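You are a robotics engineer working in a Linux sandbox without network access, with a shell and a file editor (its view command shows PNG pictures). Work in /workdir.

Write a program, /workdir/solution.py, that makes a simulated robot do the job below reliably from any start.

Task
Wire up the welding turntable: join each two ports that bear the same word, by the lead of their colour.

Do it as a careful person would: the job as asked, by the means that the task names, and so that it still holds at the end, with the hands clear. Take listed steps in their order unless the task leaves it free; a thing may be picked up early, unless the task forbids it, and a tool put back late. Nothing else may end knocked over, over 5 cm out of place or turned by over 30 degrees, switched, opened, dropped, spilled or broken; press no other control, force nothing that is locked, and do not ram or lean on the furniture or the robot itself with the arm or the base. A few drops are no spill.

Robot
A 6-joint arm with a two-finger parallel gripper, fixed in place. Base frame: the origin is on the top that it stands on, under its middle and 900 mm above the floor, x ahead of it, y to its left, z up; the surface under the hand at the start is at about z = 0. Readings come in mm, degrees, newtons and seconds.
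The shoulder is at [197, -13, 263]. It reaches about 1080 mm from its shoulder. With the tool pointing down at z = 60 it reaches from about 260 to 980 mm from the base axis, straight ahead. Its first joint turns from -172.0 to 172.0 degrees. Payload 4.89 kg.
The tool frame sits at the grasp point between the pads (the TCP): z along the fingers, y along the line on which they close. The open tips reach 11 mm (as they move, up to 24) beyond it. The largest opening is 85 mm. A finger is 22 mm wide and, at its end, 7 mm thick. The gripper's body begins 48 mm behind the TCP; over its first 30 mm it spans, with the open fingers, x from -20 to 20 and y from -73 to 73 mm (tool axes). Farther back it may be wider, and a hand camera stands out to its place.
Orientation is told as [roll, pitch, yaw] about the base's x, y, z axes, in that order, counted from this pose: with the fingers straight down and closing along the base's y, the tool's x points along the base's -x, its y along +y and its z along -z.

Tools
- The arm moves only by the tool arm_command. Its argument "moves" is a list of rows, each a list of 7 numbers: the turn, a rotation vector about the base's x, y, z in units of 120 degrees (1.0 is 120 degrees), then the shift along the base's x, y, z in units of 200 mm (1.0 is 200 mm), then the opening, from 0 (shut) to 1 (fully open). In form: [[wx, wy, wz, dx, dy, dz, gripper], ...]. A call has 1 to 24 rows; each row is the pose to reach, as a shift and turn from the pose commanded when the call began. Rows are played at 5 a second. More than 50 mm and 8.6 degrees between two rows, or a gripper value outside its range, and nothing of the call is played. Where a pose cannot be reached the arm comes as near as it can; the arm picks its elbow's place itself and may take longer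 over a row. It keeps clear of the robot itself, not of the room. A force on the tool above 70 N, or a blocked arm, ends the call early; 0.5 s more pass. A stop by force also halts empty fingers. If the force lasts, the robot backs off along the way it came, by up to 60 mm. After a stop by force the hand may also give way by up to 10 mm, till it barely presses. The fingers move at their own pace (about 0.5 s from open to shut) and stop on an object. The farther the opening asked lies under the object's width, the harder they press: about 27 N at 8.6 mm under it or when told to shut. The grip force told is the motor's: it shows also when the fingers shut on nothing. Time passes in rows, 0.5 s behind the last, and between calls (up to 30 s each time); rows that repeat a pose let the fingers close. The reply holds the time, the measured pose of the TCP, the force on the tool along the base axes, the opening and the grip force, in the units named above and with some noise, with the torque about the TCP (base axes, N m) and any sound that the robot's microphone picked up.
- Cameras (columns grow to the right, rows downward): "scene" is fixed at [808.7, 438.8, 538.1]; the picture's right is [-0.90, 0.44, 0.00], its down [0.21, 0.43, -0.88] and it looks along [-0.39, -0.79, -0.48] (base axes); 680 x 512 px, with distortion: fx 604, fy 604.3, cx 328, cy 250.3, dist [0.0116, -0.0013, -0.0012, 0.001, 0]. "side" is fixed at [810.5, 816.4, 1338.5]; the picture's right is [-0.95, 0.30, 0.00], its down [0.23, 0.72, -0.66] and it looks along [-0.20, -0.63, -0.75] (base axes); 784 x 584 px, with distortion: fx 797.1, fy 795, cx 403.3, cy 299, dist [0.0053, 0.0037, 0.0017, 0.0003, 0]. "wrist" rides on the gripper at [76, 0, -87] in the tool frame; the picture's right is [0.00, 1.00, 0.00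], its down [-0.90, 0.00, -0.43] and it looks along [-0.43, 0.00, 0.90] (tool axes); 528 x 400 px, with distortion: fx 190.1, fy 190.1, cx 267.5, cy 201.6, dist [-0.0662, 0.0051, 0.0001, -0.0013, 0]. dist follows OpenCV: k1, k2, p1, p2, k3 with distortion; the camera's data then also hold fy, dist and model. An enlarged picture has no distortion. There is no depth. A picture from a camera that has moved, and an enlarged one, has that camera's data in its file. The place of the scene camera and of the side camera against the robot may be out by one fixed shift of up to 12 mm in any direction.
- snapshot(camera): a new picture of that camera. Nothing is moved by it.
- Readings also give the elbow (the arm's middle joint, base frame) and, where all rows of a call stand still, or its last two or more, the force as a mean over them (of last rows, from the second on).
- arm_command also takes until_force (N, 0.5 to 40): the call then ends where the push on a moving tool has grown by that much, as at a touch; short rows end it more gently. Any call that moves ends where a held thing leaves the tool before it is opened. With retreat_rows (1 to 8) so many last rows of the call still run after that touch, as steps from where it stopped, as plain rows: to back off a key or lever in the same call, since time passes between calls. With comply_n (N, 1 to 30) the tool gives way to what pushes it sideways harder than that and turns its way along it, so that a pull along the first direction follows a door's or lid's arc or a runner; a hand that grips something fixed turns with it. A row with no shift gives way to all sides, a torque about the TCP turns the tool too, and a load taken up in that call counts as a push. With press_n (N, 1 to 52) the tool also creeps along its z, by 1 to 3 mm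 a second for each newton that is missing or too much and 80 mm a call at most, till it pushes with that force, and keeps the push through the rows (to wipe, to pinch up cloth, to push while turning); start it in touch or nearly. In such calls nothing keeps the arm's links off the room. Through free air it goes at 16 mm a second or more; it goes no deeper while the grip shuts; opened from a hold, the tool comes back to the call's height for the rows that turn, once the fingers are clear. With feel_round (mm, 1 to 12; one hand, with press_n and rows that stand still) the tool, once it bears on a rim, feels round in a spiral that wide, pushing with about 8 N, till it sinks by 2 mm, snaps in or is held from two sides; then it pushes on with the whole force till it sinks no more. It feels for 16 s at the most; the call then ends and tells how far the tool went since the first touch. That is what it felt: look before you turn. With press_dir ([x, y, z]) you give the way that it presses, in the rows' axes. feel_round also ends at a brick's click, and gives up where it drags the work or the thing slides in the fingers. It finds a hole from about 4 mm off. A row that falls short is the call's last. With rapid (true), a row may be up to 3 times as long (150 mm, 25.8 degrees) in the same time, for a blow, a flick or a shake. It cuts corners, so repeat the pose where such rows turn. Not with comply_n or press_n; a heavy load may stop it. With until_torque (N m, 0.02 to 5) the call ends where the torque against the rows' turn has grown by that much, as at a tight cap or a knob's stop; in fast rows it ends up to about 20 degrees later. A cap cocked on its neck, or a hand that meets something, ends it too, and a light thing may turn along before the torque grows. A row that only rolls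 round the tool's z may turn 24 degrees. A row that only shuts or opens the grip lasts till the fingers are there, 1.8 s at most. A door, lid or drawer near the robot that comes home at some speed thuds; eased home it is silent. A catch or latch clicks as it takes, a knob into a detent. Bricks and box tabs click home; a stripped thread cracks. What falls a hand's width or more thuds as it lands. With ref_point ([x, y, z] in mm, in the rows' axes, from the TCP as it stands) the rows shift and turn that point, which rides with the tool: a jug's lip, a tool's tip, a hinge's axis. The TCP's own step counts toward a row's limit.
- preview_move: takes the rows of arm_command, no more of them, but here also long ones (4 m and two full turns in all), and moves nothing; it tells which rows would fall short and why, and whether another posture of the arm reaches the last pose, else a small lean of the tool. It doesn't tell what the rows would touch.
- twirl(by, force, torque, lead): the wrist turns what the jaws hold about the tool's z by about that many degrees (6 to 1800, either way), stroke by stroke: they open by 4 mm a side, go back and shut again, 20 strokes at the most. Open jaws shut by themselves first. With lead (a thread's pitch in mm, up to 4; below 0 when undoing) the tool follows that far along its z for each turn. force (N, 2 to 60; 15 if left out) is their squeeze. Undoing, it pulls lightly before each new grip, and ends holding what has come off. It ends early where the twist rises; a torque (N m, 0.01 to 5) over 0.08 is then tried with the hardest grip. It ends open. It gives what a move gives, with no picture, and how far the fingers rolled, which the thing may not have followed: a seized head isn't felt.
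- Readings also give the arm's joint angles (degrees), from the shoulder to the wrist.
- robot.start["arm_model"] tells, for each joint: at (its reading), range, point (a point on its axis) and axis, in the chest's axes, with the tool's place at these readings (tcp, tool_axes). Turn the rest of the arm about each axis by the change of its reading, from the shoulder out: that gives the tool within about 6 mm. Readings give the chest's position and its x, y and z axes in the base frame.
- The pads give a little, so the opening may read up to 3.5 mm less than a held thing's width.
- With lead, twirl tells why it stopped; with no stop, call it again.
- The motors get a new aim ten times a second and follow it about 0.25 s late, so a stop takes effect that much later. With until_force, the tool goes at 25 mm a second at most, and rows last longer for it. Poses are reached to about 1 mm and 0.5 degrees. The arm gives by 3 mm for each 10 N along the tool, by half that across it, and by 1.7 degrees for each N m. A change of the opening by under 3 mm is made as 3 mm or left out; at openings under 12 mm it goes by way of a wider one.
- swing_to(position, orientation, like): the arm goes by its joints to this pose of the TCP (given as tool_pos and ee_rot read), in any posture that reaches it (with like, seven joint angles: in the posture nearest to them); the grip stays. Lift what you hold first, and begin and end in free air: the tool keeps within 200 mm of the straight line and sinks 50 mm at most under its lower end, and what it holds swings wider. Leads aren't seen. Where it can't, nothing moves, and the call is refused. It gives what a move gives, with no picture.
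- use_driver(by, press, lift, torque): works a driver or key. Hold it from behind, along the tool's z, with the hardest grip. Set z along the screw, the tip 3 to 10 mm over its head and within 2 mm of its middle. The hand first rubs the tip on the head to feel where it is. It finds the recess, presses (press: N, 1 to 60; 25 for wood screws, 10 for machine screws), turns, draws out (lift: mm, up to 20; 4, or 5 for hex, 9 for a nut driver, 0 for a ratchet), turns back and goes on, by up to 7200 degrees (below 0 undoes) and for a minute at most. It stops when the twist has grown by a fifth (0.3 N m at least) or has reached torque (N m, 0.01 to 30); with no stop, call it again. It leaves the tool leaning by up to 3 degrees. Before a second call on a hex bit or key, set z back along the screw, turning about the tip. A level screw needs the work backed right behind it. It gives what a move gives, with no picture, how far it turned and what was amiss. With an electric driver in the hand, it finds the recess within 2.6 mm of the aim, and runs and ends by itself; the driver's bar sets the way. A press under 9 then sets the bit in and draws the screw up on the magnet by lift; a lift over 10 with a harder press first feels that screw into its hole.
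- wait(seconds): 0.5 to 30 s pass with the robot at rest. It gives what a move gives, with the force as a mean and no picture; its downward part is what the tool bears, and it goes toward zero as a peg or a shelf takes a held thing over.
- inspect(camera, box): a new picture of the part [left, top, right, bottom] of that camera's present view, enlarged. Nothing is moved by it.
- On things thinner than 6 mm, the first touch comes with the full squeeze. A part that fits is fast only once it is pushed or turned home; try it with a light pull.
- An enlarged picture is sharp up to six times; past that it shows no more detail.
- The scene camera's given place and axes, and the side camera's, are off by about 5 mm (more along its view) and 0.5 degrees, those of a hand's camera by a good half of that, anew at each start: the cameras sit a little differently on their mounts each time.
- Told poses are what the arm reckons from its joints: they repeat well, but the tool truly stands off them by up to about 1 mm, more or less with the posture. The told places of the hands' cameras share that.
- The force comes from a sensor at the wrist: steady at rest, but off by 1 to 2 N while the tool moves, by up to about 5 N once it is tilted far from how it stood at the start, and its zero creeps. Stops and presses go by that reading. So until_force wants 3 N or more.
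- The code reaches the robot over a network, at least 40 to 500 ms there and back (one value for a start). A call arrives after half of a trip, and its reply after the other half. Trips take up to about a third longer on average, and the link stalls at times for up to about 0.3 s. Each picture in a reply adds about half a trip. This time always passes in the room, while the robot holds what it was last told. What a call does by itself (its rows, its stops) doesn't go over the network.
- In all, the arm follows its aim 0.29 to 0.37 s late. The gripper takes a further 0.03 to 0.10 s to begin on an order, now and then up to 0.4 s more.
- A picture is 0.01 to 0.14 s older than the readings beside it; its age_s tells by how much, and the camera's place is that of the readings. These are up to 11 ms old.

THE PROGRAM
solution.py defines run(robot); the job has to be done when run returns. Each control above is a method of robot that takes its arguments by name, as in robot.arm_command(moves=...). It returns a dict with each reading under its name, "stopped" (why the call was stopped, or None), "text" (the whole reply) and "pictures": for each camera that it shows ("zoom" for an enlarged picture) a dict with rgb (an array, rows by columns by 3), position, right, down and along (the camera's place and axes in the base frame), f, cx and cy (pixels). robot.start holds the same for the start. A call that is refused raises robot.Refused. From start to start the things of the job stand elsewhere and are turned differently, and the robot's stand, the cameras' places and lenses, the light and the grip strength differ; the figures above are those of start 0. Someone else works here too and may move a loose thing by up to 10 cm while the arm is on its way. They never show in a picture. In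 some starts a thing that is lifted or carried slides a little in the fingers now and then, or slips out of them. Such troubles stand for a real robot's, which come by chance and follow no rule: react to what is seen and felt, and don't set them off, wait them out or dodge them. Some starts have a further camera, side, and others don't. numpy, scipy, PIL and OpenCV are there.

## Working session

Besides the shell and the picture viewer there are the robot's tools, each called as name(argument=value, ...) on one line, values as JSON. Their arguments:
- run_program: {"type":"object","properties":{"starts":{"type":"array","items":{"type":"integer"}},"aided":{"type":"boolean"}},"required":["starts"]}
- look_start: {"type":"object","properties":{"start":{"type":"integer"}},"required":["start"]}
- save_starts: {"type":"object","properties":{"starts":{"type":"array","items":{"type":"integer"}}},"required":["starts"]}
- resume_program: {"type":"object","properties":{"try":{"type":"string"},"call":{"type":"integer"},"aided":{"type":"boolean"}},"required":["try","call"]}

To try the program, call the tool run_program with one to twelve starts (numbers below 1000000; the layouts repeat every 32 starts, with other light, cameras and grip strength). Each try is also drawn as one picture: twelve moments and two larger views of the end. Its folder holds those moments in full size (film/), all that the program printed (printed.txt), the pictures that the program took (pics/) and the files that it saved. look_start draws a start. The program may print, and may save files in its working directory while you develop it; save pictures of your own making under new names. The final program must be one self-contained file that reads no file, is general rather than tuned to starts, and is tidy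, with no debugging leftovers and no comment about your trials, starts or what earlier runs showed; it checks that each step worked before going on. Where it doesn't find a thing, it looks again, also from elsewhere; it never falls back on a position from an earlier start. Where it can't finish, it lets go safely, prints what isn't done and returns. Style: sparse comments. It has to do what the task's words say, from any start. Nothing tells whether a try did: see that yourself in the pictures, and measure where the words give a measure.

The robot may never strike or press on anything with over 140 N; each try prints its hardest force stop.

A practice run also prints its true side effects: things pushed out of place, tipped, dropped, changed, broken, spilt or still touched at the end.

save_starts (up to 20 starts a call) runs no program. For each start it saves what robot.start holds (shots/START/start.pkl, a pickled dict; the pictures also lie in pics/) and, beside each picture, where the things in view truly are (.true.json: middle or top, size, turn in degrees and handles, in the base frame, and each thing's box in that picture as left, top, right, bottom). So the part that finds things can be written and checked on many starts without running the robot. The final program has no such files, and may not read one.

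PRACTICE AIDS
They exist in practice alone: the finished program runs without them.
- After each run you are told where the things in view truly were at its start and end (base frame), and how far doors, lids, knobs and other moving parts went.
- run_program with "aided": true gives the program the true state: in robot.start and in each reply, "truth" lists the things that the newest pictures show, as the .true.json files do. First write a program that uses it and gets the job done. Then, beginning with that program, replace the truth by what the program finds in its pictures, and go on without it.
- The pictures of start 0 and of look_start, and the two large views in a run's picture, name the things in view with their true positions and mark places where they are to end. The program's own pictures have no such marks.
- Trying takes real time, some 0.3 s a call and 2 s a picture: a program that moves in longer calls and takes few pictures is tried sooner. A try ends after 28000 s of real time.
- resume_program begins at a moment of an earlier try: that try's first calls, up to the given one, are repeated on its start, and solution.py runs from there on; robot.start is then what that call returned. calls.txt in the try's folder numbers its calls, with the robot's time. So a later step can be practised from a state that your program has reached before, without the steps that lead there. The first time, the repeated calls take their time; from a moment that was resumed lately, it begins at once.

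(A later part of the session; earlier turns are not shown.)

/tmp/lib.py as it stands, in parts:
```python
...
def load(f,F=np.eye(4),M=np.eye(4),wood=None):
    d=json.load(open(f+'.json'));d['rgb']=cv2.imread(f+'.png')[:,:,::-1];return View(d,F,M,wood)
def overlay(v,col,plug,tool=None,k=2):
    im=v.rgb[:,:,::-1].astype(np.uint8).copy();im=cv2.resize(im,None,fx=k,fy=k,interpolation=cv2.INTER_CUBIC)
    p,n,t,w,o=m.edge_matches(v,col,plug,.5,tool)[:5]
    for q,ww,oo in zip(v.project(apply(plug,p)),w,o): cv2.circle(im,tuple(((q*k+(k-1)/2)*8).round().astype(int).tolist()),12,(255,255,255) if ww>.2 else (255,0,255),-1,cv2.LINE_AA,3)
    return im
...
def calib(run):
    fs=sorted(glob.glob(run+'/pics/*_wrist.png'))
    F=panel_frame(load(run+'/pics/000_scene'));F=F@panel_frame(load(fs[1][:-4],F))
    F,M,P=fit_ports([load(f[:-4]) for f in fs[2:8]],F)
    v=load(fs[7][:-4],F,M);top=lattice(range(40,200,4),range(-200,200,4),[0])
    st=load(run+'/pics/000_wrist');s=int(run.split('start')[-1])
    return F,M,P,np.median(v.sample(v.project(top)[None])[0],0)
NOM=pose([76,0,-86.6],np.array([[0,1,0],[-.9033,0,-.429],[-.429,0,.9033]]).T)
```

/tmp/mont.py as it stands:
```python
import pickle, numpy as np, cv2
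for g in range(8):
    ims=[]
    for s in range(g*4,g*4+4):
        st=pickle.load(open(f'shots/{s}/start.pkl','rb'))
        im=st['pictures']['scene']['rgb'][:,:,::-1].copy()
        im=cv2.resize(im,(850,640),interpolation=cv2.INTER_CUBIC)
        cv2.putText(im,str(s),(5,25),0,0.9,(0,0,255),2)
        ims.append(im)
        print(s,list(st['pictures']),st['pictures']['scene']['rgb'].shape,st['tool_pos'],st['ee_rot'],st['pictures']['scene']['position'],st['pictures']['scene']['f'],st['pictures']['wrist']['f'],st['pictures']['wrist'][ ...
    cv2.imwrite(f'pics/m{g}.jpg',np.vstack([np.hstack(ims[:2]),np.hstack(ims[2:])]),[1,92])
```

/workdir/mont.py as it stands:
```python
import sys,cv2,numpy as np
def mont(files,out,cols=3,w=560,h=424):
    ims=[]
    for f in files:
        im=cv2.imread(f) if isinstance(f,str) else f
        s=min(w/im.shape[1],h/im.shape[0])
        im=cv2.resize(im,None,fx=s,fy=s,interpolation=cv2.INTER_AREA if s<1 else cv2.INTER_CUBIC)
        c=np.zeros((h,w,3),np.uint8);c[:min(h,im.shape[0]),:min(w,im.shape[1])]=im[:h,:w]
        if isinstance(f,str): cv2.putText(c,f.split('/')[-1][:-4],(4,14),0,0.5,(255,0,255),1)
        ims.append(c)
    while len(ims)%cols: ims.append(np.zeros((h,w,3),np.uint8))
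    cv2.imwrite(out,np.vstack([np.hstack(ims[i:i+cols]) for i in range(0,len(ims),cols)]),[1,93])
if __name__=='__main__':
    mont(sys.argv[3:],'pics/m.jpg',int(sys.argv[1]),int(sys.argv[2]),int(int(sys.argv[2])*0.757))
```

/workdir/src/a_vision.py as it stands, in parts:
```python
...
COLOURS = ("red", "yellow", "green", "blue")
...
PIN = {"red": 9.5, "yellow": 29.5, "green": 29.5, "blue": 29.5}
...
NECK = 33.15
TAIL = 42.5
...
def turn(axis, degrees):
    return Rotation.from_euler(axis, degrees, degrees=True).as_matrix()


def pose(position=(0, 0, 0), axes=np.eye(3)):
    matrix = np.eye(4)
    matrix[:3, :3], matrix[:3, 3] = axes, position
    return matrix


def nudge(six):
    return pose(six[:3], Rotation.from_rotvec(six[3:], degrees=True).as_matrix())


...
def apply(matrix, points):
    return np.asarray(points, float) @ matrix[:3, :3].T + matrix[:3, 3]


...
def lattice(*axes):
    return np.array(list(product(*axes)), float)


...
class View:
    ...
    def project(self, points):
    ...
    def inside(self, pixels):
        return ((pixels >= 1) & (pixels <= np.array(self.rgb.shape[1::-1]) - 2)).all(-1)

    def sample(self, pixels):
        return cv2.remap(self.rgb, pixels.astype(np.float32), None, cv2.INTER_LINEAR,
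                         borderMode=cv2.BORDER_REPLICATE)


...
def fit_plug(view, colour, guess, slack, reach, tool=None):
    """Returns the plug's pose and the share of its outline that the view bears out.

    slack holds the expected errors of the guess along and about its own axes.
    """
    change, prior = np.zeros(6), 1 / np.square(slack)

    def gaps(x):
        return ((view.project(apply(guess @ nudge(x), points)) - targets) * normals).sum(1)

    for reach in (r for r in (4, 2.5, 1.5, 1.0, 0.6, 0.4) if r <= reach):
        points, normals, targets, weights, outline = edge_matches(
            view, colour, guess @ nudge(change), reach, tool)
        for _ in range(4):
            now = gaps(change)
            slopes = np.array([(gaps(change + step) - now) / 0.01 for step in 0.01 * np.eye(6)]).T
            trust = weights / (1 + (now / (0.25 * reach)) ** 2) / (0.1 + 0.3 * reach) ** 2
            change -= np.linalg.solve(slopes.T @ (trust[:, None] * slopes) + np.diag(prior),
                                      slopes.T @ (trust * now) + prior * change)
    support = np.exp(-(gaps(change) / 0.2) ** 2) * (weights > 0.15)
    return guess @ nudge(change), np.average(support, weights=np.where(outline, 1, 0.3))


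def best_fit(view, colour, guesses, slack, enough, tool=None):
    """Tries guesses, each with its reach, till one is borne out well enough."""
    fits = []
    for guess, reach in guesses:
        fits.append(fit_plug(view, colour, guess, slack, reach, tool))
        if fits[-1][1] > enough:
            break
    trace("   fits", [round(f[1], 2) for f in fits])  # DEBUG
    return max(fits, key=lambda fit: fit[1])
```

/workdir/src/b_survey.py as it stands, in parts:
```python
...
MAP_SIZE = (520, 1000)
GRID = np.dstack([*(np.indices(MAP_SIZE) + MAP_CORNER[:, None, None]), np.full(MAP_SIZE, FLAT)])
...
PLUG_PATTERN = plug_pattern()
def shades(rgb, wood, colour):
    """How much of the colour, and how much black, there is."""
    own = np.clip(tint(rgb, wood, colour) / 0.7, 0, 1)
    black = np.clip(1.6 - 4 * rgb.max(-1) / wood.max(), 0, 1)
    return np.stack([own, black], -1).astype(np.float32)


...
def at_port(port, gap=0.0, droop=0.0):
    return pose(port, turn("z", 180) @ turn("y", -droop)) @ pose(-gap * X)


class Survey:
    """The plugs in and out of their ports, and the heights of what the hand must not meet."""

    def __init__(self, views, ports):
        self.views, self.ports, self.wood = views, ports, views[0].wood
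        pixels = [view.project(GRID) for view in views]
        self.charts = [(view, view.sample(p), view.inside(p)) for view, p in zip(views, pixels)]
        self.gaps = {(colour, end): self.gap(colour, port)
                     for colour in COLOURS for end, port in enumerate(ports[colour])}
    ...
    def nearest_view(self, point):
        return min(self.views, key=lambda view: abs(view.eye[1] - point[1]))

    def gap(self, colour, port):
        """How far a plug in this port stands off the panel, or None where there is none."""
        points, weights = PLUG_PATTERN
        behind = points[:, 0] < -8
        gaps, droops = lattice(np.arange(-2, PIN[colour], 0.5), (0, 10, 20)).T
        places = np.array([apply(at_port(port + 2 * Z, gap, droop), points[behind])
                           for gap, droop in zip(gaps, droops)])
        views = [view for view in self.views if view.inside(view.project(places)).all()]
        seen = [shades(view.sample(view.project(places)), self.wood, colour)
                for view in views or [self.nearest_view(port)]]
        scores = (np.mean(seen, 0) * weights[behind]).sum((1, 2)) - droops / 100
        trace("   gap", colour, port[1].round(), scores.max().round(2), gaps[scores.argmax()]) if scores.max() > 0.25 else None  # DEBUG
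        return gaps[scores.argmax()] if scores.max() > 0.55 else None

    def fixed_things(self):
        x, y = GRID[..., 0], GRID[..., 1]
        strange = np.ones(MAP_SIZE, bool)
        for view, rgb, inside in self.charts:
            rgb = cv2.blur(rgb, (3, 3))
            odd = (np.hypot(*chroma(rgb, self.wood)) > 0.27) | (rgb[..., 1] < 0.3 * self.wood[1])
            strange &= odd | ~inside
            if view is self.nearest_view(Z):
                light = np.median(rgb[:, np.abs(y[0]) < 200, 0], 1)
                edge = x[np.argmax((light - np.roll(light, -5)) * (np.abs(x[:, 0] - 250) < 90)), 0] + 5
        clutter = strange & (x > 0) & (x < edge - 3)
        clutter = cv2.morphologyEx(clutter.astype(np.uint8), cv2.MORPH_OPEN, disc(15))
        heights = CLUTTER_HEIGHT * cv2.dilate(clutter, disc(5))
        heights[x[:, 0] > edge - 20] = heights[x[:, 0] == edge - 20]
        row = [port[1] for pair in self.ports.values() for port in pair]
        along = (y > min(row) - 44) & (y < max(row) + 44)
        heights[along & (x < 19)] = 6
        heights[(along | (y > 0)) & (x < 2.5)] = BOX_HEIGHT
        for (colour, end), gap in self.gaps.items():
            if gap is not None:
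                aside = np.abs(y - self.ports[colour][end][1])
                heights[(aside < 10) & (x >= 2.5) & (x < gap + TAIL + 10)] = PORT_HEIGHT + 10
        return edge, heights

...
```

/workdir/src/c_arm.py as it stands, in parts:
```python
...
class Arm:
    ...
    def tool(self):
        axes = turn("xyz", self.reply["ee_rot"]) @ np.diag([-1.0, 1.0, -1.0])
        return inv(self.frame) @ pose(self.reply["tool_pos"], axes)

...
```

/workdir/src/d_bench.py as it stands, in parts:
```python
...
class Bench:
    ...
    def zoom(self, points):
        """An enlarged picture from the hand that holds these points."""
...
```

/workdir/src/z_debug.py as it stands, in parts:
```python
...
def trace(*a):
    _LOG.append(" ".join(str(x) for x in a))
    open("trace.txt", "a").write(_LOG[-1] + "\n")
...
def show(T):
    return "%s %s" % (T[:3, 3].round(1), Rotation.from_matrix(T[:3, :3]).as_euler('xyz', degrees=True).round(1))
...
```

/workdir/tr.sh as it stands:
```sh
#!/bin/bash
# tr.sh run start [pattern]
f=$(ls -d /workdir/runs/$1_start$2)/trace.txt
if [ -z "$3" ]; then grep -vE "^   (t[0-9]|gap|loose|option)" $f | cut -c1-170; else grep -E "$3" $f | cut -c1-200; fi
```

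```bash
cd /workdir; ./tr.sh 010 17 | grep -vE "^(plugged|   fits)" | head -90; echo; ./tr.sh 010 17 "^plugged" 
```

```text
centre (array([  9.4, -10. ]), np.float64(-0.7))
camera [ 76.2  -0.2 -86.3] [-25.5   0.   89.9] [0.3  0.22 0.22]
== take yellow 0
lying [ 97.7 -86.5   7.5] [ -0.    0.  -85.8] 0.91 guess [ 97.6 -88.    7.4] [  0.   0. -84.]
grasp [-21.3  -0.   18.3] [180.   8. 180.] 23 True 0.4 0
held [-0.3  0.1 -0.1] [-0.4  0.2  0. ] 0.78
held [ 0.   0.  -0.1] [-0.4  0.1  0.3] 0.75
pushed yellow True -0.8
== take yellow 1
lying [ 88.9 156.1   7.2] [  9.3   9.5 112.1] 0.8 guess [ 88.4 155.5   7.4] [  0.   0. 116.]
grasp [-23.1   8.4  17.7] [-153.1   18.9 -170.7] 20 True 2.1 0
held [0.3 0.2 0.2] [-0.8  0.1  0.3] 0.33
put down [ 90.  141.1  78. ] [  0.   0. 120.]
== take yellow 1
lying [ 94.4 142.3   8.1] [ 14.3  11.  115.4] 0.94 guess [ 94.4 142.    7.4] [  0.   0. 112.]
grasp [-21.3  11.7  17.2] [-145.4    6.6 -175.5] 29 True 0.8 0
held [ 0.5 -0.  -0.1] [-9.2 -0.1 -0.4] 0.76
held [-0.1  0.   0. ] [-8.7  0.2 -0.1] 0.74
pushed yellow True -0.2
== take green 1
lying [121.8 114.7   7.5] [ 0.  -0.1 86.6] 0.93 guess [122.6 114.    7.4] [ 0.  0. 84.]
grasp [-23.1   0.   19.7] [180. -21.   0.] 29 True 0.4 0
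held [ 0.1 -0.  -0.1] [ 0.5 -0.1  0.2] 0.92
held [-0.  -0.1  0. ] [ 0.5  0.  -0.4] 0.92
pushed green True -0.8
== take green 0
lying [166.8 -58.2   7.8] [  8.6  -0.2 -99.7] 0.61 guess [167.4 -59.    7.4] [  0.   0. -96.]
grasp [-27.    2.7  17.8] [-171.4    0.   180. ] 23 False 7.6 -13.0
held [-9.3  0.  -0.7] [-0.7  0.2 -0.2] 0.74
put down [120.  -46.9  77.2] [  0.   0. -90.]
== take green 0
lying [118.5 -46.8   6.9] [   0.2   -0.2 -100.8] 0.74 guess [118.4 -43.8   7.4] [   0.    0. -100.]
grasp [-27.    0.1  22.9] [-179.8    0.  -180. ] 23 False 10.6 0
== take green 0
lying [122.4 -47.9   6.7] [  0.4  -0.9 -99.8] 0.7 guess [123.4 -48.    7.4] [  0.   0. -96.]
grasp [-7.   0.2 22.8] [-179.6    0.  -180. ] 23 False 10.8 0
== take red 0
lying [ 184.3 -169.     7.1] [  0.1  -0.1 -90.5] 0.88 guess [ 184.5 -169.     7.4] [  0.   0. -88.]
grasp [-21.3   0.   18.7] [-179.9    8.  -180. ] 29 True 0.0 0
held [-0.5  0.1  0.4] [-2.2 -0.1 -0. ] 0.79
held [-0.   0.1  0. ] [-2.2 -0.   0.4] 0.81
pushed red True 0.2
== take red 1
lying [204.8  47.9   7.2] [ 0.1  0.1 78.7] 0.95 guess [205.6  48.6   7.4] [ 0.  0. 76.]
grasp [-21.3   0.   18.7] [179.9  -8.    0. ] 29 True 0.0 0
held [-0.1 -0.1  0.1] [1.3 0.  0.2] 0.92
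held [-0.  -0.1 -0. ] [ 1.3  0.  -0.5] 0.89
pushed red True 1.3
== take blue 1
lying [233.9 220.2   7.2] [ 0.   0.1 90.1] 0.93 guess [233.5 222.    7.4] [ 0.  0. 88.]
grasp [-21.3   0.   18.7] [180.  -8.   0.] 29 True 0.0 0
held [ 0.3  0.  -0.4] [-2.  -0.   0.1] 0.92
held [-0.1 -0.2  0.4] [ 0.6 -3.3 -0.4] 1.0
pushed blue True 0.2
== take blue 0
lying [ 235.1 -103.1    7.3] [ -0.   -0.1 -71.4] 0.84 guess [ 234.7 -105.3    7.4] [  0.   0. -72.]
grasp [-21.3  -0.   18.7] [180.   8. 180.] 29 True 0.0 0
held [ 0.2  0.1 -0.4] [-0.3 -0.1 -0. ] 0.74
held [-0.1 -0.1  1.4] [ 1.6 -3.8 -0. ] 0.79
pushed blue True -0.4
tug green [130.9   7.2  24.4] [-180.    0.  -97.]
tug green [88.1 27.6 24.4] [180.    0.   70.8]
== take green 0
lying [118.5 -52.    7.1] [   0.    -0.1 -105.7] 0.76 guess [118.4 -51.6   7.4] [   0.    0. -104.]
grasp [-15.    0.   22.8] [-180.    0.  180.] 23 False 10.2 0
== take green 0
lying [116.9 -51.8   7.1] [   0.3   -0.6 -105.3] 0.75 guess [116.4 -51.6   7.4] [   0.    0. -104.]
grasp [-7.   2.5 19.9] [172.7   0.   -0. ] 29 False 9.9 0
held [-1.  -0.2 -0.5] [6.4 0.6 0.3] 0.51
put down [165.  -20.7  77.4] [  0.   0. -90.]
== take green 0
lying [137.3 -39.    7.2] [  0.1  -0.2 -99.5] 0.74 guess [138.4 -37.    7.4] [  0.   0. -96.]
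grasp [-27.   0.  18.] [-179.9    0.   180. ] 29 False 12.0 0
== take green 0
lying [137.9 -39.3   7.1] [  0.3  -0.2 -99.6] 0.73 guess [136.4 -36.8   7.4] [   0.    0. -100.]
grasp [-7.   0.1 18. ] [-179.7    0.  -180. ] 29 False 12.7 0
tug green [149.1   7.   26.3] [172.    0.  -99.6]
== take green 0
lying [209.7 -36.4   7.4] [  0.1  -0.2 -77.4] 0.89 guess [209.6 -37.6   7.4] [  0.   0. -76.]
grasp [-21.3   0.   18.2] [-179.9    8.  -180. ] 20 True 1.2 0
held [-0.2  0.1 -0.2] [-0.1  0.3  0.1] 0.75
held [ 0.1  0.  -0.1] [-0.1 -0.1  0.3] 0.75
pushed green True -0.3

plugged red 0 [ 3.8  0.  -0. ] [-2.  -0.   0.1] 0.65 guess 0
plugged yellow 0 [ 0.1 -0.1 -0.1] [-1.1 -0.1  0.5] 0.77 guess 1.5
plugged red 1 [3.1 0.  0. ] [1.7 0.  0. ] 0.69 guess 0
plugged yellow 1 [ 0.1  0.1 -0.1] [-8.6 -0.4  0.2] 0.8 guess 1.5
plugged green 0 [ 3.7  0.  -0. ] [ 0.3 -0.  -0.1] 0.72 guess 0
plugged blue 0 [-0.1 -0.2  0. ] [ 2.2  0.  -0.2] 0.71 guess 0
plugged blue 1 [ 3.6 -0.   0. ] [ 0.8 -0.   0.2] 0.77 guess 0
plugged green 1 [ 0.5 -0.1 -0. ] [ 0.6 -0.1 -0.1] 0.71 guess 0
```

```bash
cd /workdir && ./tr.sh 010 0 | tail -22; echo; ./tr.sh 010 8 | grep -vE "^(plugged|   fits)" | head -24; ./tr.sh 010 5 "^(held|lying|   fits|plugged)" | cut -c1-90 | paste - - | head -60 | sed 's/guess.*//' | cut -c1-120
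```

```text
grasp [-23.1   0.   19.8] [179.9 -21.    0. ] 29 True 0.4 0
   fits [np.float64(0.86)]
held [-0.1  0.2 -0.9] [0.5 0.3 0.3] 0.86
   fits [np.float64(0.94)]
held [-0.  -0.1  0. ] [ 0.5  0.1 -0.4] 0.94
pushed green True -0.3
== take green 0
   fits [np.float64(0.73)]
lying [149.1 -57.4   6.3] [   0.2   -0.3 -103.4] 0.73 guess [149.4 -59.8   7.4] [   0.    0. -100.]
grasp [-27.    0.1  22.9] [-179.8    0.   180. ] 23 False 11.5 0
blocked 2.7 [-0.05  0.12  0.02] [13.  -2.6  0. ]
== take green 0
   fits [np.float64(0.83)]
lying [164.  -47.1   7. ] [  0.1   0.3 -92.9] 0.83 guess [166.5 -46.    7.4] [  0.   0. -88.]
grasp [-21.    0.   22.8] [-179.9    0.  -180. ] 23 False 10.3 0
   fits [np.float64(0.79)]
held [-0.3 -0.1 -0.4] [ 0.8 -0.1 -0. ] 0.79
put down [120.  -46.7  77.6] [  0.   0. -90.]
== take green 0
   fits [np.float64(0.8)]
lying [116.3 -49.    6.8] [ -13.6    7.9 -104.1] 0.8 guess [115.4 -49.6   7.4] [   0.    0. -104.]
grasp [-23.1  -4.   16.5] [165.5  20.4 174.8] 29 True 0.4 0

centre (array([-4.7, 13.8]), np.float64(-0.5))
camera [ 76.3   0.  -86.9] [-25.5   0.   90. ] [0.45 0.08 0.2 ]
== take yellow 0
lying [ 60.5 -89.3   7.1] [ -0.1   0.2 -84.1] 0.81 guess [ 58.6 -90.    7.4] [  0.   0. -84.]
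grasp [-21.3   4.6  21.6] [-167.9    7.8 -178.3] 23 True 1.6 0
held [-0.   0.   2.7] [-2.  -1.  -0.2] 0.42
put down [ 150.  -134.2   78. ] [  0.   0. -90.]
== take green 1
lying [ 46.4 189.9   7. ] [  0.1   1.8 123.8] 0.91 guess [ 44.6 189.5   7.4] [  0.   0. 124.]
grasp [-23.1   0.   19.3] [-179.9   21.  -180. ] 29 True 0.2 0
held [-0.1  0.1  0.6] [-0.1 -0.2 -0.2] 0.72
held [-0.1 -0.1 -0. ] [-0.1  0.1 -0.2] 0.8
pushed green True -1.1
== take green 0
lying [124.2 -64.5   7.1] [  -0.    -0.1 -101.3] 0.89 guess [123.4 -64.8   7.4] [   0.    0. -100.]
grasp [-21.3  -0.   18.4] [180.   8. 180.] 23 True 1.3 -13.0
held [-2.4  0.  -0.3] [ 0.2  0.1 -0.3] 0.81
held [-0.   0.1  0. ] [0.2 0.  0.3] 0.79
pushed green True -0.8
== take yellow 0
lying [ 157.1 -129.     7.2] [ -0.    0.2 -94.5] 0.91 guess [ 156.5 -129.     7.4] [  0.   0. -92.]
grasp [-21.3  -0.   18.6] [180.   8. 180.] 29 True 0.0 0
held [0.2 0.1 0.1] [ 2.3 -0.   0.2] 0.75
held [-0.1  0.1  0.1] [2.2 0.  0.1] 0.79
   fits [np.float64(0.91)]	lying [  81.5 -173.2    7.2] [ -0.1   0.  -83.9] 0.91 
   fits [np.float64(0.79)]	held [-0.5  0.4  0.2] [ 1.  -0.1  0.2] 0.79
   fits [np.float64(0.84)]	held [-0.  0. -0.] [0.9 0.  0.2] 0.84
   fits [np.float64(0.9)]	lying [ 78.3 132.3   7.2] [  0.1   0.1 119.5] 0.9 
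   fits [np.float64(0.78)]	held [0.6 0.3 0. ] [ 0.3  0.  -0.1] 0.78
   fits [np.float64(0.81)]	held [ 0.  -0.1  0. ] [ 0.4 -0.  -0.2] 0.81
   fits [np.float64(0.92)]	lying [158.4 172.6   7. ] [-0.1 -0.1 85.8] 0.92 
   fits [np.float64(0.91)]	held [ 0.4 -0.5  0.4] [ 0.5  0.1 -0.3] 0.91
   fits [np.float64(0.94)]	held [-0. -0.  0.] [ 0.5 -0.1 -0.2] 0.94
   fits [np.float64(0.71)]	lying [174.  -53.4   6.5] [  0.1  -0.4 -88. ] 0.71 
   fits [np.float64(0.77)]	held [-0.7  0.3  0.4] [1.1 0.3 0.1] 0.77
   fits [np.float64(0.83)]	held [ 0.2  0.1 -0.1] [ 0.9 -0.1  0.3] 0.83
   fits [np.float64(0.9)]	lying [ 174.5 -291.1    7.2] [  0.1   0.  -92.8] 0.9 
   fits [np.float64(0.79)]	held [-0.3  0.4  0.1] [ 1.  -0.2  0.3] 0.79
   fits [np.float64(0.8)]	held [-0.   0.1  0. ] [ 0.8 -0.   0.2] 0.8
   fits [np.float64(0.94)]	lying [199.4  43.8   7. ] [ 0.   0.1 81. ] 0.94 
   fits [np.float64(0.9)]	held [-1.1 -0.2 -0.2] [-0.1 -0.   0.5] 0.9
   fits [np.float64(0.88)]	held [-0.  -0.2 -0.1] [-0.2  0.  -0.5] 0.88
   fits [np.float64(0.93)]	lying [215.  242.5   7. ] [ 0.   0.1 90.5] 0.93 
   fits [np.float64(0.94)]	held [ 0.9 -0.3  0.5] [-2.7 -0.3 -0.1] 0.94
   fits [np.float64(0.94)]	held [ 0. -0. -0.] [-2.5 -0.  -0.1] 0.94
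   fits [np.float64(0.86)]	lying [ 220.4 -115.9    7.2] [ -0.1  -0.1 -75.5] 0.86 
   fits [np.float64(0.75)]	held [-0.6  0.3 -0. ] [ 0.  -0.1  0.1] 0.75
   fits [np.float64(0.8)]	held [ 0.  0. -0.] [-0.1  0.   0.2] 0.8
   fits [np.float64(0.79)]	plugged red 0 [ 0.8  0.  -0.1] [ 1.  -0.1  0. ] 0.79 
   fits [np.float64(0.78)]	plugged yellow 0 [ 0.6 -0.1 -0.1] [ 1.5 -0.1 -0.1] 0.78 
   fits [np.float64(0.76)]	plugged red 1 [ 3.8 -0.   0. ] [ 0.7 -0.   0. ] 0.76 
   fits [np.float64(0.79)]	plugged yellow 1 [ 0.4 -0.3 -0. ] [ 0.6 -0.1  0.2] 0.79 
   fits [np.float64(0.73)]	plugged green 0 [ 3.2 -0.2 -0. ] [ 1.3 -0.  -0.1] 0.73 
   fits [np.float64(0.79)]	plugged blue 0 [ 3.4 -0.2  0. ] [0.2 0.  0. ] 0.79 
   fits [np.float64(0.72)]	plugged blue 1 [ 3.4 -0.  -0. ] [-2.3  0.   0.3] 0.72 
   fits [np.float64(0.75)]	plugged green 1 [-0.4  0.2 -0. ] [ 0.8 -0.2 -0.1] 0.75 
```

```bash
cd /workdir && cat > /tmp/pics.py <<'E'
exec(open('/tmp/lib.py').read())
def events(run):
    """pairs each lying/held/plugged trace line with its zoom picture"""
    F,M,P,wood=calib(run)
    fs=[f[:-4] for f in sorted(glob.glob(run+'/pics/*zoom.png'))]
    close=[];surveys=[]
    for f in fs:
        d=json.load(open(f+'.json'));z=apply(inv(F),d['position'])[2]
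        (surveys if z>335 else close).append(f)
    out=[];k=0;c=None;G=None
    for l in open(run+'/trace.txt').read().split('\n'):
        w=l.split(' ')[0]
        if w=='==': c=l.split()[2]
        if w=='grasp':
            n=[float(x) for x in re.findall(r'-?\d+\.?\d*',l)];G=pose(n[:3],turn('xyz',n[3:6]))
            y=G[:3,1]*np.sign(G[1,1]);ro=np.degrees(np.arctan2(y[2],y[1]));G=inv(pose(axes=turn('x',ro)))@G
        if w in('lying','held','plugged'):
            out.append((w,l.split()[1] if w=='plugged' else c,close[k],l,G));k+=1
    if k<len(close): out.append(('held',c,close[k],'crash',G))
    return F,M,P,wood,out,[surveys[i:i+3] for i in range(0,len(surveys),3)]
E
cat > /tmp/t5.py <<'E'
exec(open('/tmp/pics.py').read())
ims=[]
for run in ('runs/010_start17','runs/010_start8','runs/010_start0'):
    F,M,P,wood,E,S=events(run)
    for w,c,f,l,G in E:
        if w=='held' and (l=='crash' or float(l.split()[-1])<0.55):
            v=load(f,F,M,wood);tool=inv(F)@v.told@inv(NOM);g=tool@inv(G)
            A,q=fit_plug(v,c,g,(4,1,2,3,6,1.5),1.5,tool)
            print(f,l,show(inv(g)@A),q)
            im=overlay(v,c,A,tool,1);cv2.imwrite('/tmp/i%d.png'%len(ims),im);ims.append('/tmp/i%d.png'%len(ims))
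print(ims)
E
python3 /tmp/t5.py && python3 mont.py 4 400 /tmp/i0.png /tmp/i1.png /tmp/i2.png /tmp/i3.png
```

```text
runs/010_start17/pics/100_zoom held [0.3 0.2 0.2] [-0.8  0.1  0.3] 0.33 [-0.5  0.4  0.6] [-0.6  0.6  0.6] 0.31492971191875685
runs/010_start17/pics/417_zoom held [-1.  -0.2 -0.5] [6.4 0.6 0.3] 0.51 [-1.1 -0.2 -0.5] [6.4 0.4 0.3] 0.5245663267405621
runs/010_start8/pics/055_zoom held [-0.   0.   2.7] [-2.  -1.  -0.2] 0.42 [ 0.3 -0.   2.2] [-1.9 -0.9 -0.2] 0.41151126179501146
runs/010_start0/pics/215_zoom crash [-0.8  0.2  0.9] [-4.2  0.5  0.2] 0.39126649549500353
['/tmp/i0.png', '/tmp/i1.png', '/tmp/i2.png', '/tmp/i3.png']
```

View /workdir/pics/m.jpg

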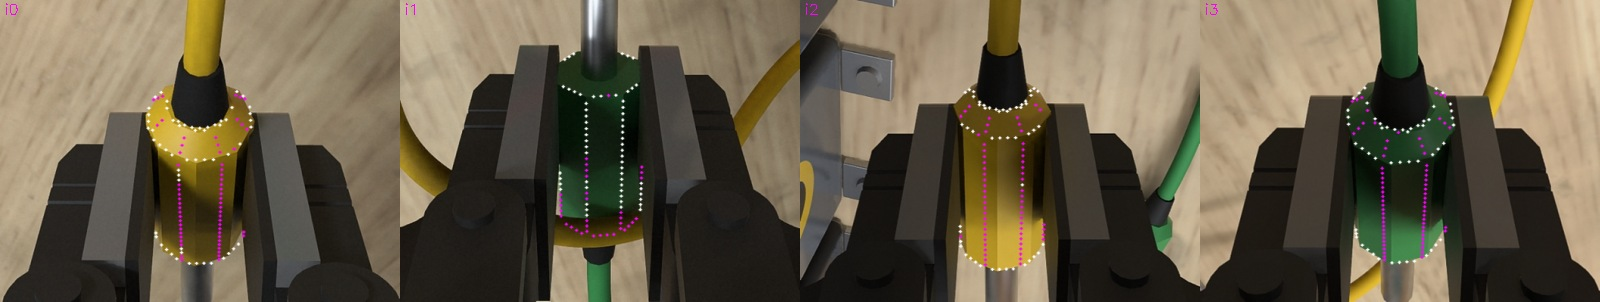

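```bash
cd /workdir && python3 - <<'E'
def sub(f,a,b):
    s=open(f).read(); assert s.count(a)==1,(f,a,s.count(a)); open(f,'w').write(s.replace(a,b))
sub('src/a_vision.py','''    for guess, reach in guesses:
        fits.append(fit_plug(view, colour, guess, slack, reach, tool))
''','''    for (guess, reach), roll in product(guesses, (0, 15, -15)):
        fits.append(fit_plug(view, colour, guess @ nudge([0, 0, 0, roll, 0, 0]), slack, reach, tool))
''')
sub('src/a_vision.py','''[round(f[1], 2) for f in fits])''','''np.round([f[1] for f in fits], 2))''')
sub('src/a_vision.py','''                                      slopes.T @ (trust * now) + prior * change)
''','''                                      slopes.T @ (trust * now) + prior * change)
        if (np.abs(change) > 6 * np.array(slack)).any():
            return guess, 0.0
''')
E
cat > /tmp/t6.py <<'E'
exec(open('/tmp/pics.py').read())
ims=[]
for run in ('runs/010_start17','runs/010_start5'):
    F,M,P,wood,E,S=events(run)
    for w,c,f,l,G in E:
        if w=='plugged':
            v=load(f,F,M,wood);port=P[c][int(l.split()[2])]
            R=[fit_plug(v,c,at_port(port,g),(2,.5,.3,12,.5,1),1.5) for g in (-3.5,0,2,4)]
            print(c,' '.join('%.1f:%.2f'%(A[0,3],q) for A,q in R))
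            if len(ims)<8:
                im=overlay(v,c,R[1][0],None,1);h,w_=im.shape[:2];cv2.imwrite('/tmp/i%d.png'%len(ims),im[:,w_//2-130:w_//2+130]);ims.append('/tmp/i%d.png'%len(ims))
E
python3 /tmp/t6.py && python3 mont.py 8 200 /tmp/i[0-7].png
```

```text
red -3.7:0.65 -0.4:0.69 2.1:0.58 4.0:0.53
yellow -3.4:0.68 -0.1:0.78 3.1:0.70 3.1:0.70
red -3.6:0.65 -0.2:0.71 1.9:0.58 4.0:0.53
yellow -3.3:0.68 -0.0:0.78 2.9:0.64 3.2:0.62
green -3.7:0.71 -0.4:0.77 2.6:0.69 4.0:0.65
blue -3.4:0.67 0.1:0.71 1.8:0.59 4.0:0.55
blue -3.6:0.77 -0.2:0.79 2.3:0.71 4.0:0.66
green -3.8:0.68 -0.5:0.71 0.5:0.64 2.6:0.59
red -4.1:0.75 -0.8:0.79 2.2:0.65 4.0:0.63
yellow -3.9:0.71 -0.6:0.78 2.4:0.70 4.0:0.66
red -3.9:0.75 -0.5:0.79 2.0:0.71 4.0:0.66
yellow -3.7:0.73 -0.4:0.79 2.6:0.70 4.0:0.66
green -3.4:0.73 -0.2:0.78 2.8:0.70 4.0:0.66
blue -3.4:0.79 -0.2:0.81 1.7:0.73 4.0:0.66
blue -3.4:0.72 -0.2:0.73 2.1:0.59 4.0:0.53
green -2.9:0.67 0.3:0.74 0.4:0.74 2.8:0.60
```

View /workdir/pics/m.jpg

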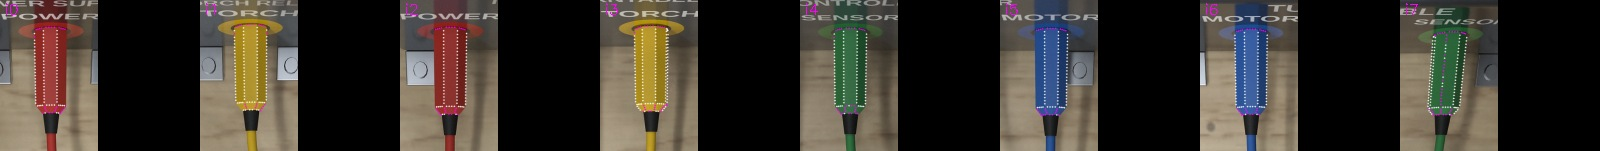

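```bash
cd /workdir && cat > /tmp/chart.py <<'E'
exec(open('/tmp/pics.py').read())
def chart(F,M,wood,fs):
    vs=[load(f,F,M,wood) for f in fs]
    near=np.argmin([np.abs(v.eye[1]-GRID[...,1]) for v in vs],0)
    im=np.zeros((*MAP_SIZE,3))
    for k,v in enumerate(vs): im[near==k]=v.sample(v.project(GRID))[near==k]
    return np.ascontiguousarray(im[90:430,90:930,::-1].astype(np.uint8))
if __name__=='__main__':
    ims=[]
    for a in sys.argv[1:]:
        r,s,ks=a.split(':');F,M,P,wood,E,S=events('runs/%s_start%s'%(r,s))
        for k in ks.split(','):
            n='/tmp/c%s_%s.png'%(s,k);cv2.imwrite(n,chart(F,M,wood,S[int(k)]));ims.append(n)
    os.system('python3 mont.py 2 800 '+' '.join(ims))
E
python3 /tmp/chart.py 010:17:4,5,12 010:0:3 010:5:3,-1
```

```text
(no output)
```

View /workdir/pics/m.jpg

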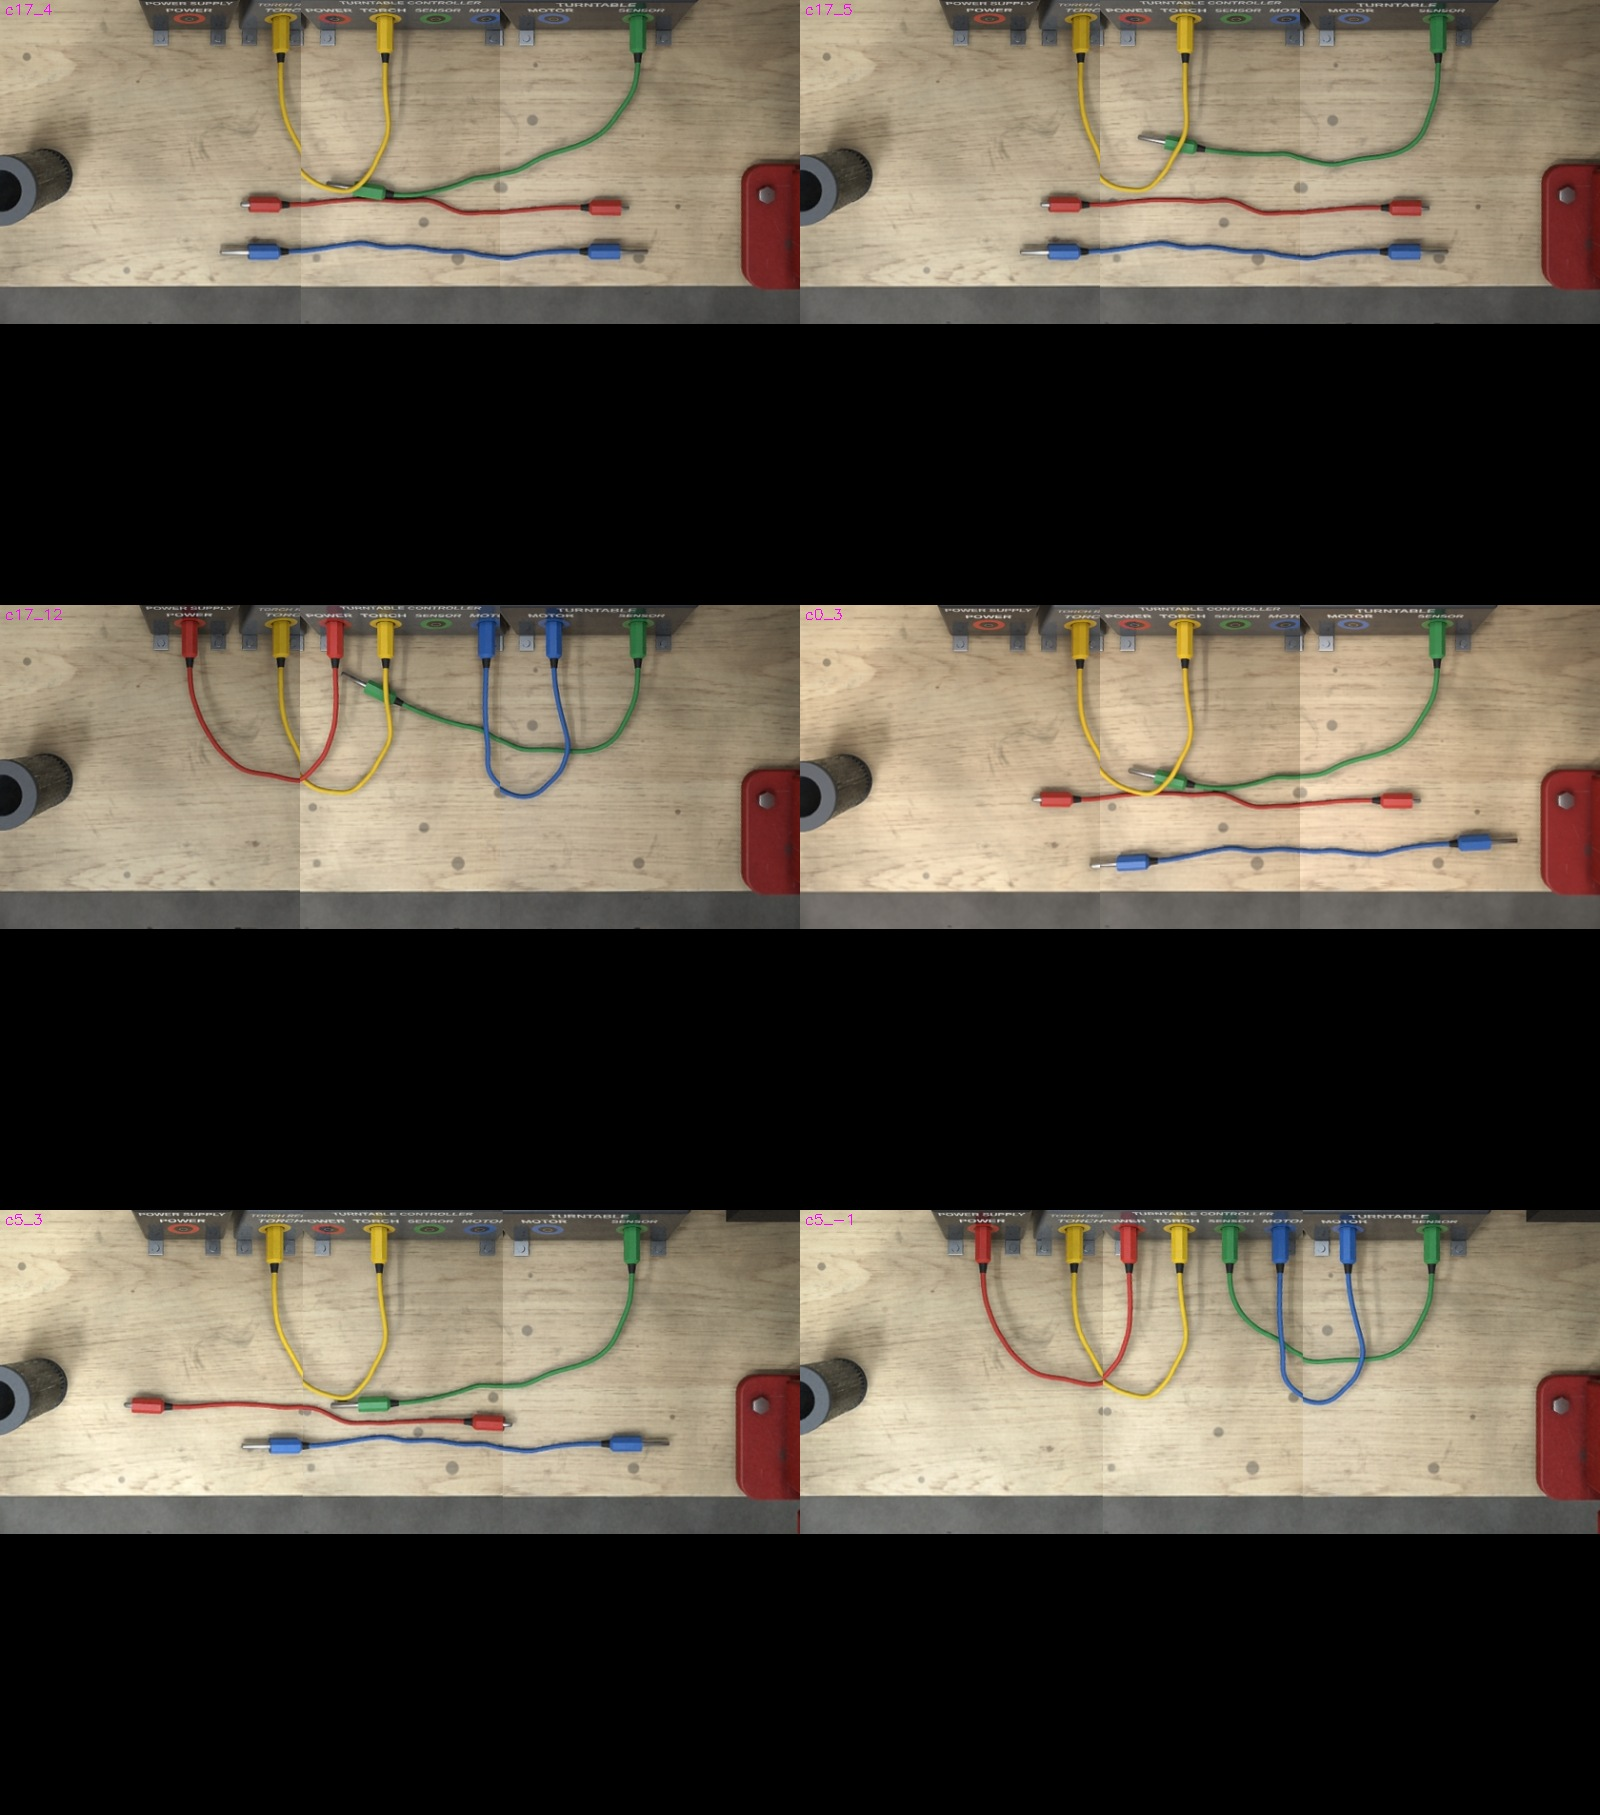

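```bash
cd /workdir && cat mont.py | head -20; python3 - <<'E'
def sub(f,a,b):
    s=open(f).read(); assert s.count(a)==1,(f,a,s.count(a)); open(f,'w').write(s.replace(a,b))
s=open('src/b_survey.py').read()
i=s.index('    def gap(');j=s.index('    def fixed_things')
s=s[:i]+'''    def gap(self, colour, port):
        """How far a plug in this port stands off the panel, or None where there is none."""
        points, weights = (part[PLUG_PATTERN[0][:, 0] < -8] for part in PLUG_PATTERN)
        line = np.arange(-TAIL - 4.2, -NECK + 4.6, 0.5)
        collar = np.where((line > -TAIL) & (line < -NECK), 1, -1) / len(line)
        points = np.r_[points + 2 * Z, np.outer(line, X) + 3.6 * Z]
        weights = np.r_[weights, np.outer(collar, (0, 1))]
        gaps, droops = lattice(np.arange(-2, PIN[colour], 0.25), (0, 8, 16)).T
        places = np.array([apply(at_port(port, gap, droop), points) for gap, droop in zip(gaps, droops)])
        views = [view for view in self.views if view.inside(view.project(places)).all()]
        seen = [shades(view.sample(view.project(places)), self.wood, colour)
                for view in views or [self.nearest_view(port)]]
        scores = (np.mean(seen, 0) * weights).sum((1, 2)) - droops / 100
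        trace("   gap", colour, port[1].round(), scores.max().round(2), gaps[scores.argmax()], droops[scores.argmax()]) if scores.max() > 0.4 else None  # DEBUG
        return gaps[scores.argmax()] if scores.max() > 0.8 else None

'''+s[j:]
open('src/b_survey.py','w').write(s)
E
cat > /tmp/t7.py <<'E'
exec(open('/tmp/pics.py').read())
for run in ('runs/010_start17','runs/010_start5','runs/010_start8','runs/009_start17','runs/009_start5'):
    F,M,P,wood,E,S=events(run)
    for fs in (S[-1],S[5]):
        L=[];m.trace=lambda *a:L.append(a) if a[0]=='   gap' else None
        s=Survey.__new__(Survey);s.views=[load(f,F,M,wood) for f in fs];s.wood=wood
        for c in COLOURS:
            for p in P[c]: s.gap(c,p)
        print(run[5:],' '.join('%s:%.2f/%.2f/%d'%(a[1][0],*a[3:]) for a in L))
E
python3 /tmp/t7.py
```

```text
import sys,cv2,numpy as np
def mont(files,out,cols=3,w=560,h=424):
    ims=[]
    for f in files:
        im=cv2.imread(f) if isinstance(f,str) else f
        s=min(w/im.shape[1],h/im.shape[0])
        im=cv2.resize(im,None,fx=s,fy=s,interpolation=cv2.INTER_AREA if s<1 else cv2.INTER_CUBIC)
        c=np.zeros((h,w,3),np.uint8);c[:min(h,im.shape[0]),:min(w,im.shape[1])]=im[:h,:w]
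        if isinstance(f,str): cv2.putText(c,f.split('/')[-1][:-4],(4,14),0,0.5,(255,0,255),1)
        ims.append(c)
    while len(ims)%cols: ims.append(np.zeros((h,w,3),np.uint8))
    cv2.imwrite(out,np.vstack([np.hstack(ims[i:i+cols]) for i in range(0,len(ims),cols)]),[1,93])
if __name__=='__main__':
    mont(sys.argv[3:],'pics/m.jpg',int(sys.argv[1]),int(sys.argv[2]),int(int(sys.argv[2])*0.757))
010_start17 r:1.42/0.25/0 r:1.35/-0.75/8 y:1.44/-1.50/8 y:1.23/-0.50/0 g:1.39/-1.00/8 g:1.46/0.00/0 b:1.36/-1.25/8 b:1.44/0.00/0
010_start17 y:1.44/-1.00/8 y:1.29/0.00/0 g:1.42/-0.25/0
010_start5 r:1.43/0.25/0 r:1.32/0.00/0 y:1.42/-1.00/8 y:1.25/-0.75/0 g:1.40/-1.00/8 g:1.44/0.50/0 b:1.39/-1.00/8 b:1.40/0.25/0
010_start5 r:1.41/-1.00/0 y:1.43/-0.75/0 y:1.38/-1.00/0 g:1.40/-1.25/8 g:1.46/-0.25/0
010_start8 r:1.47/-0.50/0 r:1.35/-0.75/8 y:1.46/-1.25/8 y:1.32/0.00/0 g:1.41/-1.50/8 g:1.38/0.00/0 b:1.42/-1.50/8 b:1.39/-0.50/0
010_start8 y:1.48/-1.50/8 y:1.35/0.00/0 g:1.45/-1.00/8 g:1.44/-0.75/0
009_start17 r:1.45/1.00/0 r:1.36/-1.50/8 y:1.45/-0.75/8 y:1.24/10.00/16 g:1.39/0.25/8 g:1.44/20.75/16
009_start17 y:1.43/-0.50/8 y:1.17/10.50/16 g:1.34/0.25/8 g:1.45/20.75/16
009_start5 r:1.46/1.50/0 r:1.44/-1.50/8 y:1.42/1.25/0 y:1.37/-1.75/16 g:1.43/0.00/8 g:1.54/0.50/0
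009_start5 y:1.46/1.25/0 y:1.37/-2.00/16
```

```bash
cd /workdir && python3 - <<'E'
def sub(f,a,b):
    s=open(f).read(); assert s.count(a)==1,(f,a,s.count(a)); open(f,'w').write(s.replace(a,b))
sub('src/b_survey.py','''        points = np.r_[points + 2 * Z, np.outer(line, X) + 3.6 * Z]
''','''        points = np.r_[points, np.outer(line, X)] + Z
''')
sub('src/b_survey.py','''        gaps, droops = lattice(np.arange(-2, PIN[colour], 0.25), (0, 8, 16)).T
        places = np.array([apply(at_port(port, gap, droop), points) for gap, droop in zip(gaps, droops)])
''','''        gaps = np.arange(-2, PIN[colour], 0.25)
        places = np.array([apply(drooping(colour, port, gap), points) for gap in gaps])
''')
sub('src/b_survey.py',' - droops / 100','')
sub('src/b_survey.py',', droops[scores.argmax()]',', 0')
sub('src/b_survey.py','''class Survey:''','''def drooping(colour, port, gap):
    """A plug that is left less than half way in sags."""
    return at_port(port, gap, np.interp(gap / PIN[colour], (0.45, 0.65, 1), (0, 10, 20)))


class Survey:''')
sub('mont.py',"int(int(sys.argv[2])*0.757))","int(int(sys.argv[2])*max(cv2.imread(f).shape[0]/cv2.imread(f).shape[1] for f in sys.argv[3:])))")
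E
python3 /tmp/t7.py; grep -A3 "truly, at the end" runs/009_start17/printed.txt | head -3; ls runs/009_start17/pics | tail -2
```

```text
010_start17 r:1.42/-0.25/0 r:1.28/-1.25/0 y:1.32/0.00/0 y:1.26/-1.00/0 g:1.40/-0.75/0 g:1.39/-0.50/0 b:1.35/-1.00/0 b:1.37/-1.25/0
010_start17 y:1.41/-0.75/0 y:1.31/-0.25/0 g:1.39/-0.50/0
010_start5 r:1.44/-0.25/0 r:1.25/0.00/0 y:1.38/-1.50/0 y:1.23/-1.25/0 g:1.33/-0.75/0 g:1.39/0.00/0 b:1.33/-1.50/0 b:1.35/-1.25/0
010_start5 r:1.42/-1.50/0 y:1.35/-1.25/0 y:1.36/-1.50/0 g:1.41/-1.00/0 g:1.41/-0.25/0
010_start8 r:1.48/-1.00/0 r:1.30/-1.25/0 y:1.39/-0.50/0 y:1.31/-0.50/0 g:1.33/-1.00/0 g:1.33/-0.50/0 b:1.37/-0.50/0 b:1.35/-0.50/0
010_start8 y:1.40/-1.50/0 y:1.34/-0.50/0 g:1.37/-1.25/0 g:1.40/-1.25/0
009_start17 r:1.45/0.50/0 r:1.30/0.25/0 y:1.41/-0.50/0 y:1.20/9.75/0 g:1.43/0.75/0 g:1.56/20.50/0
009_start17 y:1.36/-1.00/0 y:1.17/11.25/0 g:1.41/0.00/0 g:1.52/20.75/0
009_start5 r:1.47/1.00/0 r:1.40/-0.75/0 y:1.49/0.25/0 y:1.34/-1.75/0 g:1.46/0.75/0 g:1.49/0.00/0
009_start5 y:1.50/0.75/0 y:1.39/-1.00/0
427_scene.json
427_scene.png
```

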